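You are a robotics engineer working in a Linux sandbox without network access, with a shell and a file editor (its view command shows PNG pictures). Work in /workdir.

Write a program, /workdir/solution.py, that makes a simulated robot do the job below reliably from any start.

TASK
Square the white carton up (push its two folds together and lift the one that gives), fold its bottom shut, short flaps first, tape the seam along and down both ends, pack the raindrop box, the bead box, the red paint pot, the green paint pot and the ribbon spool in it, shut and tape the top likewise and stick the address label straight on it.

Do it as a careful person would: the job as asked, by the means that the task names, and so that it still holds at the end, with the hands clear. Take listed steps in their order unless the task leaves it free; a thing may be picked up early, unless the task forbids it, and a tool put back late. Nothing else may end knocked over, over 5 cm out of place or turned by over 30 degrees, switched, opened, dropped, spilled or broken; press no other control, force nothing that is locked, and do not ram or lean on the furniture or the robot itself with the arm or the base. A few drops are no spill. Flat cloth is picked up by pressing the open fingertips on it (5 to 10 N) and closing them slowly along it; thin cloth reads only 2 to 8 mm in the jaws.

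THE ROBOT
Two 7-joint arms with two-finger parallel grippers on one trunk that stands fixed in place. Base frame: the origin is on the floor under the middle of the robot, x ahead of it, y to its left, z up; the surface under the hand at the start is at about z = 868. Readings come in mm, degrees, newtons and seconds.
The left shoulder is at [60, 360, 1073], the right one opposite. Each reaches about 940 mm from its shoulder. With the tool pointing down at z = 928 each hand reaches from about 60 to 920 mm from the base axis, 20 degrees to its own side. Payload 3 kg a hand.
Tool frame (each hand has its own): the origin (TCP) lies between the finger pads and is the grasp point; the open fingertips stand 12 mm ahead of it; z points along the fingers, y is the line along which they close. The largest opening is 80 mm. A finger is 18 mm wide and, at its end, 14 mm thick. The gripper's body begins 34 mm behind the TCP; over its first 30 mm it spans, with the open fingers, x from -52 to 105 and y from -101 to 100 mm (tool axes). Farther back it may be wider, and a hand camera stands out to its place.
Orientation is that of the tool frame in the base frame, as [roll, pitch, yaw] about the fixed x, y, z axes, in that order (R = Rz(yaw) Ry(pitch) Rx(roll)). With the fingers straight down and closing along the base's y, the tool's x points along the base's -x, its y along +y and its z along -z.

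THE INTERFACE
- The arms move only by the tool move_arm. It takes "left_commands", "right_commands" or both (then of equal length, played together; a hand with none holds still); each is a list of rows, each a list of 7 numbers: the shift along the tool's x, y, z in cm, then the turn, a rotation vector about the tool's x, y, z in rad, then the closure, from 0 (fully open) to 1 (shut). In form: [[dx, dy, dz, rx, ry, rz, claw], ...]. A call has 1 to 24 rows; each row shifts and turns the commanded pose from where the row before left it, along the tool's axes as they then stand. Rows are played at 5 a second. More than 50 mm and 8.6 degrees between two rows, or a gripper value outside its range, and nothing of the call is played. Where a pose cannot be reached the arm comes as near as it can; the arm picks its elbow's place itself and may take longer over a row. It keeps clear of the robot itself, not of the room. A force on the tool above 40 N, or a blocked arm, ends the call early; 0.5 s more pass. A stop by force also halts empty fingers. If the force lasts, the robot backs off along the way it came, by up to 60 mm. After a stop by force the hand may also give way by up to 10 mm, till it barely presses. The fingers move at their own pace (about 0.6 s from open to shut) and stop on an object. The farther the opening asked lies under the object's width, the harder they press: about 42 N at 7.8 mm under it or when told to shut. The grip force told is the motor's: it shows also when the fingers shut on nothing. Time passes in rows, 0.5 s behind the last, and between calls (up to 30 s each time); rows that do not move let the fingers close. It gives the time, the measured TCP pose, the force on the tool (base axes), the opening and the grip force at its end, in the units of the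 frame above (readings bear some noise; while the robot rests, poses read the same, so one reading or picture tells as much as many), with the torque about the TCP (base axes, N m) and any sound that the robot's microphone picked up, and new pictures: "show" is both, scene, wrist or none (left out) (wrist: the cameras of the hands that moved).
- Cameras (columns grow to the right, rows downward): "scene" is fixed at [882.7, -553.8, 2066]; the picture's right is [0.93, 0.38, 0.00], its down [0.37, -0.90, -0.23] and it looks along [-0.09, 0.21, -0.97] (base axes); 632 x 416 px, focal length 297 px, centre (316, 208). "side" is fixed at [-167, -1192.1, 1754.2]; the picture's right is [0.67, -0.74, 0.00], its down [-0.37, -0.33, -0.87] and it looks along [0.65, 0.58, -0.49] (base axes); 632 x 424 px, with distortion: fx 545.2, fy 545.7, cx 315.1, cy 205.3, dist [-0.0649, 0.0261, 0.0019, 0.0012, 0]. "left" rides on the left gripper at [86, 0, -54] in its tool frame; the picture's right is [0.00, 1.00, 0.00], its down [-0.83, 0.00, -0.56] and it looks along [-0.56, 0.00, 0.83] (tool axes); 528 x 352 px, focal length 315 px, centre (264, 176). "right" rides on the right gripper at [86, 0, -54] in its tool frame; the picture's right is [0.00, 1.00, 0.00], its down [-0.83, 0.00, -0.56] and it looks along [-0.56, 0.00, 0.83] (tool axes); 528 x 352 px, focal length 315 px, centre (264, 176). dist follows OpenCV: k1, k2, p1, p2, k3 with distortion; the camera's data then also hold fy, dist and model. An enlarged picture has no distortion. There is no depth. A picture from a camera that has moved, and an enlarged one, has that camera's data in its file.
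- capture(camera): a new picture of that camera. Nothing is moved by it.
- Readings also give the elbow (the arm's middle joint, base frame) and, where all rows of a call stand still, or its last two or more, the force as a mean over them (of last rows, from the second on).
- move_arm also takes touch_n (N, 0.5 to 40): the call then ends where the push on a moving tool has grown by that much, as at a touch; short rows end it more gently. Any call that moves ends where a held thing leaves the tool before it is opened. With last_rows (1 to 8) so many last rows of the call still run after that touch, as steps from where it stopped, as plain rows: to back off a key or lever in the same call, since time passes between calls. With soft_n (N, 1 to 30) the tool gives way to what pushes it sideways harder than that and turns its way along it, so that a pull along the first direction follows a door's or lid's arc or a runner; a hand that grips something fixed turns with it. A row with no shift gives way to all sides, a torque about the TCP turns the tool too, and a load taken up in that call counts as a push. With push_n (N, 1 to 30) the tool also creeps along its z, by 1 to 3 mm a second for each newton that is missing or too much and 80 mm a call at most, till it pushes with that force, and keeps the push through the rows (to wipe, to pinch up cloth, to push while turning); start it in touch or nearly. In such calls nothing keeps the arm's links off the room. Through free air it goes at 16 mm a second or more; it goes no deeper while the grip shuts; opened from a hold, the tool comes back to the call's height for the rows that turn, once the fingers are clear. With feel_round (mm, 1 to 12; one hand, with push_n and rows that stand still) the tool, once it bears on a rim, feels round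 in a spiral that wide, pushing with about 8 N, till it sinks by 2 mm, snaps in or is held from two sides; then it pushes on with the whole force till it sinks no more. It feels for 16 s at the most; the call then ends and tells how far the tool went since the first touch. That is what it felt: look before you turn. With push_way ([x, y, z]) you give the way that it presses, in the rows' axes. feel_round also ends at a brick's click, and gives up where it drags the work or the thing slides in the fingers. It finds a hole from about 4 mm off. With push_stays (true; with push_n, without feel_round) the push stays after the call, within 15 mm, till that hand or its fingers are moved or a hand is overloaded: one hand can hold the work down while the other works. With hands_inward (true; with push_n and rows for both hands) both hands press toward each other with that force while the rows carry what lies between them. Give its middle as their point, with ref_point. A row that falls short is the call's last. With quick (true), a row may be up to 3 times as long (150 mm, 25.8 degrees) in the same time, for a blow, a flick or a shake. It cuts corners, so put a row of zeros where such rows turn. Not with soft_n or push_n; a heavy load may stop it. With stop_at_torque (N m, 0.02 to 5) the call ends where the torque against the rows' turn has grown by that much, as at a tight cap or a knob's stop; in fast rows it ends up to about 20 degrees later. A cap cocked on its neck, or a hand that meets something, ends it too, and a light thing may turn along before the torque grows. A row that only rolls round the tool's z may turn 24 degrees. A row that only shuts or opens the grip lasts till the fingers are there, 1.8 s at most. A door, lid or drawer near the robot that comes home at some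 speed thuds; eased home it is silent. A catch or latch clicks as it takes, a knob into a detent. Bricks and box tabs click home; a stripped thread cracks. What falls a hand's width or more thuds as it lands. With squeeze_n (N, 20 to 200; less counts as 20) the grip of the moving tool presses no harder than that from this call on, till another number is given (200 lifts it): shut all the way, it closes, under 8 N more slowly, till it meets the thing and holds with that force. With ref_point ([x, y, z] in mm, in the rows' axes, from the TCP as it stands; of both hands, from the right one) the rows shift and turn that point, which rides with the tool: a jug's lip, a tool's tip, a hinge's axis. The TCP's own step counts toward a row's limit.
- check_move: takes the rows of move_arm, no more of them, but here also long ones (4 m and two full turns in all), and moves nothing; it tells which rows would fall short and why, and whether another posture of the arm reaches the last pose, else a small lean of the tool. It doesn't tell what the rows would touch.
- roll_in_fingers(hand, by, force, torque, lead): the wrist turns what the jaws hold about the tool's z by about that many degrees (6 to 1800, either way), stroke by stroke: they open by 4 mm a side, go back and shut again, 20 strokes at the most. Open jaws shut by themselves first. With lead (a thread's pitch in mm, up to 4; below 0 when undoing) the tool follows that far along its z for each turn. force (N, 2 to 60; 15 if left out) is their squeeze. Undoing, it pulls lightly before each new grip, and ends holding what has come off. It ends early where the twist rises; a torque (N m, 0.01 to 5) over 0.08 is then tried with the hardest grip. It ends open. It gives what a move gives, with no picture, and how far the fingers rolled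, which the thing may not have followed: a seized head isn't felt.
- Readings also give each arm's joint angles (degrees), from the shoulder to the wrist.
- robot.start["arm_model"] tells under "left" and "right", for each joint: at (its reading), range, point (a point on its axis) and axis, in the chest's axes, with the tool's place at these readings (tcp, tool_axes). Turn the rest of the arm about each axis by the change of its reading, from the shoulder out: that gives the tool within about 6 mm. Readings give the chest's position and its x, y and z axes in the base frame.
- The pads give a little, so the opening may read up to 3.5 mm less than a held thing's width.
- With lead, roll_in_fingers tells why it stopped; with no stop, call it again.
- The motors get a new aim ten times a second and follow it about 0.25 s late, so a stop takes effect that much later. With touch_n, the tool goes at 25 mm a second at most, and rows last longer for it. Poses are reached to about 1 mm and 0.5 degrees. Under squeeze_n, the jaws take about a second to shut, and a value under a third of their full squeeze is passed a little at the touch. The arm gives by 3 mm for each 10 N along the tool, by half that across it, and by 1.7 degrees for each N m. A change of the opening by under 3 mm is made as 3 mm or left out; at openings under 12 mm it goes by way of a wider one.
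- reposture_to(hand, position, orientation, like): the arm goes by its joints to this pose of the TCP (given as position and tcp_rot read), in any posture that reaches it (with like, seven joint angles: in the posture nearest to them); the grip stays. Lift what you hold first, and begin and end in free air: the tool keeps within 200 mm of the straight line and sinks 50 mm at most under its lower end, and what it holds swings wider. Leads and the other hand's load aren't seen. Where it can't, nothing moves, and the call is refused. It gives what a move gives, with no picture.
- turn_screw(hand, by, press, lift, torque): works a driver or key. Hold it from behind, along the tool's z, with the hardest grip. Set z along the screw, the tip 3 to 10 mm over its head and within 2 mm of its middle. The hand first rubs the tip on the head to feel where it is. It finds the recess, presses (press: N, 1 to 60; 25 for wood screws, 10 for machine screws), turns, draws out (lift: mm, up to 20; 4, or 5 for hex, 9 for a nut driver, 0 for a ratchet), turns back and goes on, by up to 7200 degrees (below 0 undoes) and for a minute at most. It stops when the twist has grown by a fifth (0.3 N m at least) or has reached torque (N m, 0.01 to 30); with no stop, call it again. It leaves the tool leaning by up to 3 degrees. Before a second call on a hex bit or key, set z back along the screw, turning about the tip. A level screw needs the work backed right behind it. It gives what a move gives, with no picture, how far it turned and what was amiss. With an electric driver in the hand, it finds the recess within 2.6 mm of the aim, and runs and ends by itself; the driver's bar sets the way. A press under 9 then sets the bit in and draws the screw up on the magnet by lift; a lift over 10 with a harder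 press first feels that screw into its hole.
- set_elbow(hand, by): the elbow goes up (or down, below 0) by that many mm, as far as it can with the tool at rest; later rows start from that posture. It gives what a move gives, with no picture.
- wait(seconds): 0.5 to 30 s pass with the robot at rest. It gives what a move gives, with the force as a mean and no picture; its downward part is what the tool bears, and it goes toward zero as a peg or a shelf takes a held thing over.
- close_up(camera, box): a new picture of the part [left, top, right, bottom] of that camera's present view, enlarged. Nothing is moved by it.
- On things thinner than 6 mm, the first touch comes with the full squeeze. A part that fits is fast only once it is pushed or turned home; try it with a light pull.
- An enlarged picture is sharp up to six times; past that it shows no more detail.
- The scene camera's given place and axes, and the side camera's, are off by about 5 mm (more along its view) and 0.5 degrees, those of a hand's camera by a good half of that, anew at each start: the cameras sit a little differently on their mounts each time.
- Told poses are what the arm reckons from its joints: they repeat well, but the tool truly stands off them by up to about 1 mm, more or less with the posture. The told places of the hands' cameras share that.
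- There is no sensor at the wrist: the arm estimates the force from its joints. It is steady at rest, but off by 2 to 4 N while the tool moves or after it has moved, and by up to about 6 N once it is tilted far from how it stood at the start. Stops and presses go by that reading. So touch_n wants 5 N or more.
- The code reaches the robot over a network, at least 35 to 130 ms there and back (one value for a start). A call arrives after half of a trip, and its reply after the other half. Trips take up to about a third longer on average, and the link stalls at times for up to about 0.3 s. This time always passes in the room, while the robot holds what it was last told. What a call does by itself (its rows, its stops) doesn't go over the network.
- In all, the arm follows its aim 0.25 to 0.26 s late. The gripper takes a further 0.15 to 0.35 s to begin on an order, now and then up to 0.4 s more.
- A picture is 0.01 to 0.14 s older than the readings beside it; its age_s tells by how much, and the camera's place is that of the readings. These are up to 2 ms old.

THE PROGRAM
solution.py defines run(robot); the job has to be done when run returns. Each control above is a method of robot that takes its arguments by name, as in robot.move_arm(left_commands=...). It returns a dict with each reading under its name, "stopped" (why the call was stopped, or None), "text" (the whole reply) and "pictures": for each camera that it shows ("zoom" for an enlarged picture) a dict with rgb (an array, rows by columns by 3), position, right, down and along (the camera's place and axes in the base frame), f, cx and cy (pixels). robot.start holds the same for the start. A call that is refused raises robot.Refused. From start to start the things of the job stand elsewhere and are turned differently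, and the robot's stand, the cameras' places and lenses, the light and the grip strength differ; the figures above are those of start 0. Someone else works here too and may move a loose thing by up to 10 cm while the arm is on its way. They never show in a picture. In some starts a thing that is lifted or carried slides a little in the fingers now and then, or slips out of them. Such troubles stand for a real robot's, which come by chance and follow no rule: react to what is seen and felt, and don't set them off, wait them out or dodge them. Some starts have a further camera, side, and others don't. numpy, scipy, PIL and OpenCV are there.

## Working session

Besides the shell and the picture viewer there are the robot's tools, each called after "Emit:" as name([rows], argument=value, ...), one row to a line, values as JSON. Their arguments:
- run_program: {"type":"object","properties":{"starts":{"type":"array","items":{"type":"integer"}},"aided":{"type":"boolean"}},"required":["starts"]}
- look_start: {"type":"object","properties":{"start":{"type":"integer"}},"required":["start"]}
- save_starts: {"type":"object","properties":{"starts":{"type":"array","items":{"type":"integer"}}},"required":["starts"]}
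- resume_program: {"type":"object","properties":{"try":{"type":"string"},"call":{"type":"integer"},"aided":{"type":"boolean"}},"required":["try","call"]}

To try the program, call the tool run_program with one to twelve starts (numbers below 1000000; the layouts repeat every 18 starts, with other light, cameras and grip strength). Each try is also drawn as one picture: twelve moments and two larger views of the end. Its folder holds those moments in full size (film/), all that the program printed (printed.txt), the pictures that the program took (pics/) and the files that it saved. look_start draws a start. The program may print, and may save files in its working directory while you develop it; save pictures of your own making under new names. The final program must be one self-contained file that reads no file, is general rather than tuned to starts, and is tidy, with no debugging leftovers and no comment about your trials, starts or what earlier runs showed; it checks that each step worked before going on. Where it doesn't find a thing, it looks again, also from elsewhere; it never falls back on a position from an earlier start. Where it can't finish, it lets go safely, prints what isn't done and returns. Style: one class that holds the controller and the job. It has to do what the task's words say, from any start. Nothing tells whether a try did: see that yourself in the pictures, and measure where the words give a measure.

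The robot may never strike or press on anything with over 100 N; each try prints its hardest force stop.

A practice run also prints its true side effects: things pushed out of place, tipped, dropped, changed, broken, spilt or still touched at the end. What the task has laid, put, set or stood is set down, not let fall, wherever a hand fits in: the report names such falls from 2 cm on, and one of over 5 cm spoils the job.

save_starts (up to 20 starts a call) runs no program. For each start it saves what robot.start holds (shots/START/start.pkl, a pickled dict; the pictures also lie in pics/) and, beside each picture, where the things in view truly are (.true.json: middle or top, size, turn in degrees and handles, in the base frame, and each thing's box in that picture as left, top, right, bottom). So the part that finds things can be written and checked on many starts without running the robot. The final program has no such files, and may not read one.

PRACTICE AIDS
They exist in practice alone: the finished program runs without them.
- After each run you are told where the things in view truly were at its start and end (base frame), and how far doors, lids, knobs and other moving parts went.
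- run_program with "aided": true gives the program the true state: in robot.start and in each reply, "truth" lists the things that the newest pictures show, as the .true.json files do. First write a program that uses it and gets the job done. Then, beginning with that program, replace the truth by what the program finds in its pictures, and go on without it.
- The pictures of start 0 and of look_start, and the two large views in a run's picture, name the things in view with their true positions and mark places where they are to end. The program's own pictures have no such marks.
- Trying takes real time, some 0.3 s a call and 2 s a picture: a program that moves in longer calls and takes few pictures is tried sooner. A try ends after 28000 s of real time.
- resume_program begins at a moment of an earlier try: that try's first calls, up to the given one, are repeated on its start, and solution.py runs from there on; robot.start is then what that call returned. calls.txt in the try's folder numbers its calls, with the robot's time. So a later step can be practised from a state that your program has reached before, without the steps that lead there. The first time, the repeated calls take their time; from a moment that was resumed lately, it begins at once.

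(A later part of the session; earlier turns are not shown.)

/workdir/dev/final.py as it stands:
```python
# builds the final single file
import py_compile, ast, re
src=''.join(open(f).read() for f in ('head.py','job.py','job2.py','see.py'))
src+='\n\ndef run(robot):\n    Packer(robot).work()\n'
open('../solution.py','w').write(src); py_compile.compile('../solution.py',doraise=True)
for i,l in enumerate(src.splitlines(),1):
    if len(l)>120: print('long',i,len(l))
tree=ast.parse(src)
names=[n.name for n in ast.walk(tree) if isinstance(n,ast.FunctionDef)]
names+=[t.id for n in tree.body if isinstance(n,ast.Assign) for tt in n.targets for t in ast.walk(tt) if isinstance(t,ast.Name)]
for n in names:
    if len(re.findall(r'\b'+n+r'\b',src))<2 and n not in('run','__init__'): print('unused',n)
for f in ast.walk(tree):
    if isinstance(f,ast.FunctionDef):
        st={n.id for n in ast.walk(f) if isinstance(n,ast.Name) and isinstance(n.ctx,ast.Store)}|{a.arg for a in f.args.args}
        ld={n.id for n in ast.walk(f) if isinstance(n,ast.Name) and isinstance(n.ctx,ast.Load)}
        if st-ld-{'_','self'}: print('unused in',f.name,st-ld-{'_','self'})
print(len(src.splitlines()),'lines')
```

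```bash
cd /workdir/dev; ./G - | grep 'SAG\|NOTE\|STOP\|SHORT\|swivel\|pinch_carton\|stand_carton\|lean_h\|STUCK\|SEE c' | cut -c1-125
```

```text
NOTE moved white carton [-57. 19. 0.] to [491. -68. 915.] tilt 90 hands [641 530]
SEE carton 2 [0.8 1.7 0.6] (array([559.8, -141.9]), 42.6)
SEE carton 2 [0.5 1.4 0.7] (array([559.6, -142.2]), 42.7)
1218 lean_hands.carry L[435 -5 1143] F[1 2 -1] w80 R[686 -279 1146] F[0 -1 -1] w80 
1219 pinch_carton.carry L[466 -38 1008] F[0 1 0] w80 R[656 -247 1010] F[1 0 0] w80 
1221 pinch_carton.carry L[481 -54 948] F[1 2 0] w80 R[643 -231 950] F[1 -2 -2] w80 
1227 pinch_carton.squeeze L[484 -58 947] F[-8 9 1] w80 R[640 -229 951] F[8 -8 -2] w80 | C[492 -70 915] y43 t90 bb90 rb90 fb90
1228 pinch_carton.carry L[484 -58 985] F[-9 9 -3] w80 R[639 -230 990] F[11 -11 -4] w80 | C[492 -70 953] y42 t90 bb90 rb90 fb9
NOTE moved red tape gun [43. 9. 0.] to [661. -705. 897.] tilt 0 hands [646 421]
1230 stand_carton.carry L[556 -76 1006] F[-3 10 -2] w80 R[597 -304 1010] F[2 -10 -5] w80 | C[552 -91 966] y10 t90 bb90 rb90 f
1232 stand_carton.carry L[556 -77 956] F[1 9 -2] w80 R[597 -304 968] F[-4 -10 17] w79 | C[557 -90 916] y11 t90 bb90 rb90 fb90
1235 stand_carton.lower_pinched L[544 -22 984] F[0 1 -1] w80 R[606 -358 987] F[-1 -1 -1] w80 | C[557 -96 915] y11 t90 bb90 rb
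1236 fetch_carton.stand_carton L[537 17 1124] F[1 0 0] w80 R[613 -398 1126] F[-1 -2 -4] w80 
SEE carton 2 [-1.4 1.1 0.1] (array([575. , -194.8]), 11.1)
NOTE moved carton leaflet [25. -7. 0.] to [914. -757. 1001.] tilt 0 hands [1366 384]
SAG 1.2
SAG 0.9
SAG 0.6
SAG 2.8
SEE carton 2 [-1.3 0.8 0.2] (array([574.1, -195.1]), 11.2)
SEE carton 2 [-2.3 1. -0. ] (array([545.9, -252.5]), 12.0)
SEE carton 2 [-1.1 0.8 0.1] (array([546.3, -253.1]), 11.1)
```

```bash
cd /workdir/dev; ls; cp head.py job.py job2.py see.py bak/; python3 final.py; wc -l ../solution.py
```

```text
G
L
R
S
T
aid.bak
aid.py
b.py
bak
cap.py
e1.py
e10.py
e11.py
e12.py
e13.py
e14.py
e15.py
e16.py
e17.py
e18.py
e19.py
e2.py
e20.py
e20h.py
e21.py
e22.py
e23.py
e24.py
e25.py
e3.py
e4.py
e5.py
e6.py
e7.py
e8.py
e9.py
final.py
g3.py
g4.py
g5.py
g6.py
g7.py
g8.py
g9.py
gs.py
gs2.py
gun.py
gunmeas.py
handview.py
head.py
job.py
job2.py
kin.py
lib.py
maps.py
mk.sh
o1.txt
o2.txt
off.py
ov.py
pv.py
see.py
sheet.py
st.py
stages.bak
stages.keep
stages.py
sub.py
t1.py
t2.py
v1.py
v10.py
v11.py
v12.py
v13.py
v2.py
v3.py
v4.py
v5.py
v6.py
v7.py
v8.py
v9.py
w1.py
w1b.py
w2.py
w3.py
w4.py
w5.py
x.py
1641 lines
1641 ../solution.py
```

```bash
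cd /workdir; sed -n 1,420p solution.py
```

```text
"""Makes up a flat carton, packs five things in it, tapes it shut and labels it.

Lengths are in mm, angles in degrees, forces in N, all in the robot's base frame unless
they go through `at`, which takes the standing carton's frame: origin on the bench under
its middle, x along the seam away from the robot, y to the left, z up.
"""
import contextlib
import functools
import itertools
import math
from types import SimpleNamespace

import cv2
import numpy as np
from scipy import ndimage, optimize
from scipy.spatial.transform import Rotation

X, Y, Z = np.eye(3)


def vec(*values):
    return np.array(values, float)


def norm(v):
    return float(np.linalg.norm(v))


def turn(axis, degrees):
    return Rotation.from_rotvec(axis * math.radians(degrees)).as_matrix()


def sincos(degrees):
    return math.sin(math.radians(degrees)), math.cos(math.radians(degrees))


def wrap(degrees, period=360):
    return (degrees + period / 2) % period - period / 2


def frame(z, x):
    """Tool orientation with the fingers along z and the camera on the side of x."""
    return np.column_stack([x, np.cross(z, x), z])


def down(yaw=0):
    """Fingers straight down; at yaw 0 the camera is on the robot's side."""
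    return turn(Z, yaw) @ frame(-Z, -X)


def outline(middle, yaw, x0, x1, y0, y1):
    """Corners, seen from above, of a rectangle that is given in a turned frame."""
    corners = np.array([[x0, y0], [x1, y0], [x1, y1], [x0, y1]], float)
    return corners @ turn(Z, yaw)[:2, :2].T + middle[:2]


def around(p, reach):
    return p[0] - reach, p[0] + reach, p[1] - reach, p[1] + reach


def gap(a, b):
    """Room between two rectangles; below zero where they overlap."""
    sides = np.array([a[1] - a[0], a[3] - a[0], b[1] - b[0], b[3] - b[0]])
    sides /= np.linalg.norm(sides, axis=1, keepdims=True)
    pa, pb = a @ sides.T, b @ sides.T
    return float(np.maximum(pa.min(0) - pb.max(0), pb.min(0) - pa.max(0)).max())


def block(middle, yaw, box, z0, z1):
    """Corners of a block that stands on `outline(middle, yaw, *box)`."""
    return np.array([(*corner, z) for corner in outline(middle, yaw, *box) for z in (z0, z1)])


def drum(middle, radius, z0, z1):
    return np.array([(*(middle[:2] + radius * vec(*sincos(angle))), z)
                     for angle in range(0, 360, 18) for z in (z0, z1)])


def project(view, points):
    seen = (points - view.eye) @ view.axes.T
    return seen[..., :2] / np.maximum(seen[..., 2:], 20) * view.focus + view.centre


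def sample(view, image, points):
    """The image's values at a grid of points; zero outside it."""
    where = project(view, points).astype(np.float32)
    return cv2.remap(image, where[..., 0], where[..., 1], cv2.INTER_LINEAR)


def shade(view, colour):
    """From 0 to 1, how much each pixel has that colour."""
    red, blue, light = view.red, view.blue, view.light
    margins = {
        "white": lambda: (blue - red + 0.42, 0.25 - blue + red, 0.25 - abs(red), (light + 1.2) / 3),
        "paper": lambda: (blue - red + 0.42, 0.25 - blue + red, 0.25 - abs(red), (light + 0.3) / 3),
        "dark": lambda: (blue - red + 0.42, 0.25 - abs(red), (-0.55 - light) / 3),
        "wood": lambda: (red - 0.1, 0.45 - red, -0.15 - blue, (light + 0.9) / 3),
        "brown": lambda: (red - 0.1, 0.5 - red, -0.15 - blue, (-0.4 - light) / 2),
        "tape": lambda: (red - 0.2, -0.2 - blue),
        "blue": lambda: (blue - red - 0.45,),
        "green": lambda: (-0.1 - red, -0.15 - blue),
        "pink": lambda: (red - 0.2, blue - 0.04 * red, (light + 0.9) / 3),
        "red": lambda: (red - 0.62 + 0.25 * light, blue + 0.5 * red, 0.04 * red - blue, (light + 1.2) / 3),
        "orange": lambda: (2 * (red - np.clip(0.39 - 0.35 * light, 0.3, 0.5)), -0.65 * red - blue,
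                           blue + 1.8 * red, (light + 1) / 3)}[colour]()
    return np.clip(0.5 + 8 * np.minimum.reduce(margins), 0, 1) * view.free


def cover(views, images, solids):
    """Sum and mean of the images' values under the silhouettes of convex solids."""
    total, area = 0, 1
    for view, score in zip(views, images):
        mask = np.zeros(score.shape, np.uint8)
        for solid in solids:
            cv2.fillConvexPoly(mask, cv2.convexHull((project(view, solid) * 16).astype(np.int32)), 1, shift=4)
        mask[FINGER_ROW:] = 0
        count = cv2.countNonZero(mask)
        total, area = total + cv2.mean(score, mask)[0] * count, area + count
    return total, total / area


def share(views, colour, solids):
    """How much of the solids' silhouettes has that colour."""
    return cover(views, [shade(view, colour) for view in views], solids)[1]


def scores(views, colours):
    """From -1 to 1, how much each pixel has the colours, which are given with their weights."""
    return [np.minimum(sum(weight * shade(view, colour) for colour, weight in colours.items()), 2) - 1
            for view in views]


def fit(views, colours, shape, guesses, steps):
    """Parameters that lay the silhouettes of `shape` over the colours."""
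    images = scores(views, colours)

    def misfit(params):
        return -cover(views, images, shape(params))[0]

    best = min((vec(*guess) for guess in guesses), key=misfit)
    for scale in (1, 0.5, 0.15):
        simplex = best + np.vstack([np.zeros(len(best)), np.diag(steps) * scale])
        best = optimize.minimize(misfit, best, method="Nelder-Mead", options={
            "initial_simplex": simplex, "xatol": 0.1, "fatol": 1, "maxfev": 60 * len(best), "adaptive": True}).x
    return best


BENCH = 868.0
HANDS = ("left", "right")
SIDE = {"left": 1, "right": -1}
SHOULDER = {"left": vec(60, 360, 1073), "right": vec(60, -360, 1073)}
PARKED = [-12.0, -38.0, -4.0, 131.0, -3.0, 87.0, -16.0]     # joint angles
ELBOW_OUT = [-65.0, 15.0, 35.0, 90.0, -10.0, 77.0, -45.0]   # keeps the taping arm off the other hand
SHUT_ON_THING = 14      # opening asked for when gripping a small thing
TIP = 12                # from the TCP to the fingertips
CAMERA = vec(86, 0, -54)                # a hand's camera in its tool frame
CAMERA_PITCH = 34                       # how far it looks across the fingers
PAD_CORNER = vec(3, 39.5, 14)           # what it sees of an open finger's black pad
FINGER_ROW = 254                        # below this row the fingers are in its picture

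HALF_LONG, HALF_WIDE = 118.5, 103.5     # the squared carton's outer faces from its middle
BODY = (-HALF_LONG, HALF_LONG, -HALF_WIDE, HALF_WIDE)
SHORT_HINGE, LONG_HINGE = 116.7, 101.7  # the flaps' hinges from its middle
FLAP = 100
FLAP_GRIP = 65                          # from a flap's hinge to the TCP, with the palm on its edge
TOP_UPTURNED, TOP_UPRIGHT = 192, 93.8   # height of the long flaps' hinges
FLOOR = 7.5                             # height of the upright carton's inside
OVER_FLAPS = BENCH + 244                # what hangs in the jaws there clears the open carton
LOWEST = 32                             # any lower over it, the wrist would bear on the flaps
PINCH = 157                             # height at which the lying tube is pinched
TURN_PINCH = 70                         # and the carton, from its bottom, to turn it over
OPEN, SPLAYED, AJAR = (0, 0, 0, 0), (-17, -17, 0, 0), (47, 47)     # flap angles, long ones first
FLAT = (-146, 146, -315, 115)           # the flat carton about its front wall's middle

GUN_GRIP = vec(-33, -17, 1)             # gun's frame: x to its nose, y to its roll's side
GUN_HAND = turn(Y, 15) @ down()         # leaning to the nose keeps both carton ends in reach
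GUN_ROLLER = vec(142, -48, 0)
GUN_ROLL = vec(37, 11, 0)
GUN_TOE = vec(147, -54, -29)
GUN_HANDLE = 22         # between the jaws
ON_END = HALF_LONG + 12                 # the roller's axle when it touches an end wall
ROLLING = 9             # the force on it
TAPE_END = 58           # how far the tape runs down each end
LABEL_PLACE = 51        # from the seam to the label's middle
LABEL_HEIGHT = 75       # on its feeder
LABEL, FEEDER = (-60, 60, -46, 46), (-37, 83, -60, 60)      # both about the label's middle

COLOURS = {"raindrop box": "blue", "bead box": "orange", "red paint pot": "red",
           "green paint pot": "green", "ribbon spool": "pink"}
# name: (width, length, height, round)
THINGS = {"raindrop box": (50, 80, 32, False), "bead box": (45, 60, 35, False),
          "red paint pot": (40, 40, 45, True), "green paint pot": (40, 40, 45, True),
          "ribbon spool": (48, 48, 26, True)}
# The hand fits only into the carton's middle, so the spool rides on the raindrop box.
SPOTS = (0, -43, -90), (0, 42, 90), (25, 10, 45), (-25, 10, 135), (25, -10, -45), (-25, -10, -135)  # TCP and yaw
# name: (spot, height under the thing, grasp's turn on it, its shift along it)
PACKED = {"raindrop box": (SPOTS[0], 0, 0, 15), "bead box": (SPOTS[1], 0, 90, 13),
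          "red paint pot": (SPOTS[2], 0, 0, 0), "green paint pot": (SPOTS[3], 0, 0, 0),
          "ribbon spool": (SPOTS[0], 32, 0, 0)}


def spare(hand, p, along=-Z):
    """How much farther the arm could stretch with its TCP at p and its fingers along that way."""
    wrist = p - 207 * along - SHOULDER[hand]
    ahead = float(wrist @ along)
    return 715 - math.hypot(ahead, norm(wrist - ahead * along) - 88)


def in_reach(hand, p, along=-Z):
    """p, or a point nearer the shoulder that the hand reaches."""
    back = (SHOULDER[hand] - p) * vec(1, 1, 0)
    return next((q for q in (p + back * k for k in np.arange(0, 1, 0.01)) if spare(hand, q, along) > 8), p)


def leaning(hand, p, yaw):
    """The least turn of a hand's fingers toward its camera's side with which it reaches p, as far as that helps."""
    return max((turn(Y, lean) for lean in range(0, 40, 5)),
               key=lambda lean: min(spare(hand, p, down(yaw) @ lean @ Z), 5))


def azimuth(hand, p):
    """The direction from that hand's shoulder to p."""
    arm = p - SHOULDER[hand]
    return math.degrees(math.atan2(arm[1], arm[0]))


class Stuck(Exception):
    """A step did not work and the job cannot go on."""


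class Packer:
    def __init__(self, robot):
        self.robot = robot
        self.reply = robot.start
        self.aim = {hand: self.pose(hand) for hand in HANDS}
        self.opening = {hand: self.width(hand) for hand in HANDS}
        self.heard = ""
        self.mount = {hand: np.zeros(3) for hand in HANDS}      # the cameras' offsets
        self.wood = {hand: vec(190, 146, 94) for hand in HANDS}  # the bench's colour in them
        self.edge = None        # x of the bench's front edge
        self.left_end = None    # y up to which the bench is free of the brown box
        self.flat = None        # places are (point, yaw)
        self.gun = None
        self.label = None
        self.things = {}        # those still on the bench
        self.size = dict(THINGS)    # as they lie
        self.fallen = set()     # those that may lie on another side than at first
        self.squaring = None    # where the carton is squared up, taped and packed
        self.station = None
        self.packing = None
        self.carton = None
        self.top = None         # height of its long flaps' hinges
        self.flaps = OPEN       # angles of the flaps that stand up
        self.skew = 0           # how far it is out of square
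        self.pinch_half = None  # from its middle to the fingertips, while it is pinched
        self.views = []         # the last pictures of it
        self.way_back = []      # for the tape gun, from where it is at work
        self.seated = None      # how wide its handle looked when it was gripped
        self.sag = 0            # how far it has turned in the jaws since

    # ------------------------------------------------------------------ moving

    def pose(self, hand):
        angles = self.reply[hand + "_tcp_rot"]
        return (vec(*self.reply[hand + "_position"]),
                Rotation.from_euler("xyz", angles, degrees=True).as_matrix())

    def force(self, hand):
        return vec(*self.reply[hand + "_ft_force"])

    def width(self, hand):
        return self.reply[hand + "_gripper_width"]

    def joints(self, hand):
        return vec(*self.reply[hand + "_joint angles"])

    def holds(self, hand, span):
        return span - 7.5 < self.width(hand) < span + 6

    def carries(self, hand):
        return self.width(hand) > SHUT_ON_THING + 6

    def rows(self, ways, mm, deg):
        """Cuts way points (position, orientation, opening; None keeps) into rows."""
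        now = {hand: (*self.aim[hand], self.opening[hand]) for hand in ways}
        rows = {hand: [] for hand in ways}
        ends = {hand: [] for hand in ways}
        for i in range(max(map(len, ways.values()))):
            legs = {}
            for hand, way in ways.items():
                asked = tuple(way[min(i, len(way) - 1)]) + (None, None)
                goal = tuple(old if new is None else new for old, new in zip(now[hand], asked))
                twist = Rotation.from_matrix(now[hand][1].T @ goal[1]).as_rotvec()
                legs[hand] = goal, goal[0] - now[hand][0], twist
            count = max(max(math.ceil(norm(shift) / mm - 1e-6), 1,
                            math.ceil(math.degrees(norm(twist)) / deg - 1e-6))
                        for _, shift, twist in legs.values())
            for hand, (goal, shift, twist) in legs.items():
                p, R, _ = now[hand]
                for _ in range(count):
                    step = R.T @ shift / count / 10
                    rows[hand].append([*map(float, step), *map(float, twist / count),
                                       float(np.clip(1 - goal[2] / 80, 0, 1))])
                    p, R = p + shift / count, R @ Rotation.from_rotvec(twist / count).as_matrix()
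                    ends[hand].append((p, R, goal[2]))
                now[hand] = goal
        return rows, ends

    def move(self, mm=40, deg=8, options=None, **ways):
        """Leads one hand or both through way points; tells whether they got there."""
        rows, ends = self.rows(ways, mm, deg)
        count = len(next(iter(rows.values())))
        for first in range(0, count, 24):
            commands = {hand + "_commands": rows[hand][first:first + 24] for hand in ways}
            self.reply = self.robot.move_arm(**commands, **(options or {}))
            self.heard += self.reply.get("heard") or ""
            failed = bool(self.reply["stopped"]) or "short by" in self.reply["text"]
            for hand in ways:
                p, R, self.opening[hand] = ends[hand][min(first + 24, count) - 1]
                self.aim[hand] = p, R
            if failed:
                self.settle(*(HANDS if self.reply["stopped"] else ways))
                return False
        return True

    def must(self, mm=40, deg=8, **ways):
        if not self.move(mm, deg, **ways):
            raise Stuck(self.reply["stopped"] or "a place is out of reach")

    def attempt(self, *steps):
        """Tells whether the steps went through."""
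        try:
            for step in steps:
                step()
        except (Stuck, self.robot.Refused) as trouble:
            print("Setback:", trouble)
            return False
        return True

    def shift(self, mm=40, **steps):
        self.must(mm, **{hand: [(self.aim[hand][0] + step,)] for hand, step in steps.items()})

    def rise(self, hand, z):
        """Up to that height: straight as far as the arm reaches, then toward the shoulder."""
        p, R = self.aim[hand]
        way = [(in_reach(hand, vec(p[0], p[1], height), R[:, 2]),) for height in np.linspace(p[2], z, 4)[1:]]
        return p[2] > z - 10 or self.move(mm=25, **{hand: way})

    def descend(self, hand, p):
        """Down to p, the last part gently; tells whether the way was free."""
        if self.aim[hand][0][2] > p[2] + 70 and not self.move(mm=25, **{hand: [(p + 60 * Z,)]}):
            return False
        self.true_up(hand)
        return self.move(mm=12, options={"touch_n": 12}, **{hand: [(p,)]})

    def true_up(self, *hands):
        """In free air: forgets what the rows have added up to, which drifts, for the measured position."""
        for hand in hands:
            self.aim[hand] = self.pose(hand)[0], self.aim[hand][1]

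    def settle(self, *hands):
        """Takes the measured poses as the commanded ones, as the robot does after a stop."""
        for hand in hands:
            self.aim[hand] = self.pose(hand)

    def jaws(self, hand, opening):
        self.must(**{hand: [(None, None, opening)] * 4})

    def feel(self, hand, way, newtons, limit, step=1.5):
        """Creeps along `way` till the push has grown by `newtons`; tells how far it went."""
        before, gone = self.force(hand), 0
        while gone < limit:
            self.shift(**{hand: way * step})
            gone += step
            if (before - self.force(hand)) @ way >= newtons:
                return gone
        return None

    def heading(self, hand):
        """Yaw of a hand that points down, unwound by the wrist's last joint."""
        p, R = self.aim[hand]
        wound = azimuth(hand, p) + SIDE[hand] * self.joints(hand)[6]
        return wound + wrap(math.degrees(math.atan2(-R[0, 1], R[1, 1])) - wound)

    def unwound(self, hand, p, yaw):
        """The same yaw within the wrist's range at p, and the room left to its ends."""
        middle = azimuth(hand, p) - SIDE[hand] * 45
        return middle + wrap(yaw - middle), 164 - abs(wrap(yaw - middle))

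    def swing(self, hand, p, yaw, opening=None):
        """Way points to p, with the fingers down, turning the way that the wrist can."""
        start, first = self.aim[hand][0], self.heading(hand)
        last = self.unwound(hand, p, yaw)[0]
        parts = max(1, math.ceil(abs(last - first) / 75))
        return [(start + (p - start) * k / parts, down(first + (last - first) * k / parts), opening)
                for k in range(1, parts + 1)]

    def travel(self, hand, p, yaw, opening=None):
        """Takes a hand over p with its fingers down, high enough to pass all that is on the bench."""
        low = self.carton is None and max(p[1], self.aim[hand][0][1]) < self.left_end - 135
        z = BENCH + 125 if low else OVER_FLAPS
        if not self.rise(hand, z) and self.reply["stopped"]:
            return False
        return self.move(mm=35, **{hand: self.swing(hand, in_reach(hand, vec(p[0], p[1], z)), yaw, opening)})

    def reposture(self, hand, p, R, like):
        angles = Rotation.from_matrix(R).as_euler("xyz", degrees=True)
        with contextlib.suppress(self.robot.Refused):
            self.reply = self.robot.reposture_to(hand=hand, position=p.tolist(), orientation=angles.tolist(), like=like)
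            self.aim[hand] = p, R
            if self.reply["stopped"]:
                self.settle(*HANDS)

    def swivel(self, hand, by):
        """Swings the elbow outward while the hand stays."""
        self.reposture(hand, *self.aim[hand], (self.joints(hand) + vec(-by, 0, by, 0, 0, 0, 0)).tolist())

    def park(self, *hands):
        """Takes hands that are clear of things up and aside, into a plain posture."""
        homes = {hand: vec(380, 480 * SIDE[hand], 1230) for hand in hands}
```

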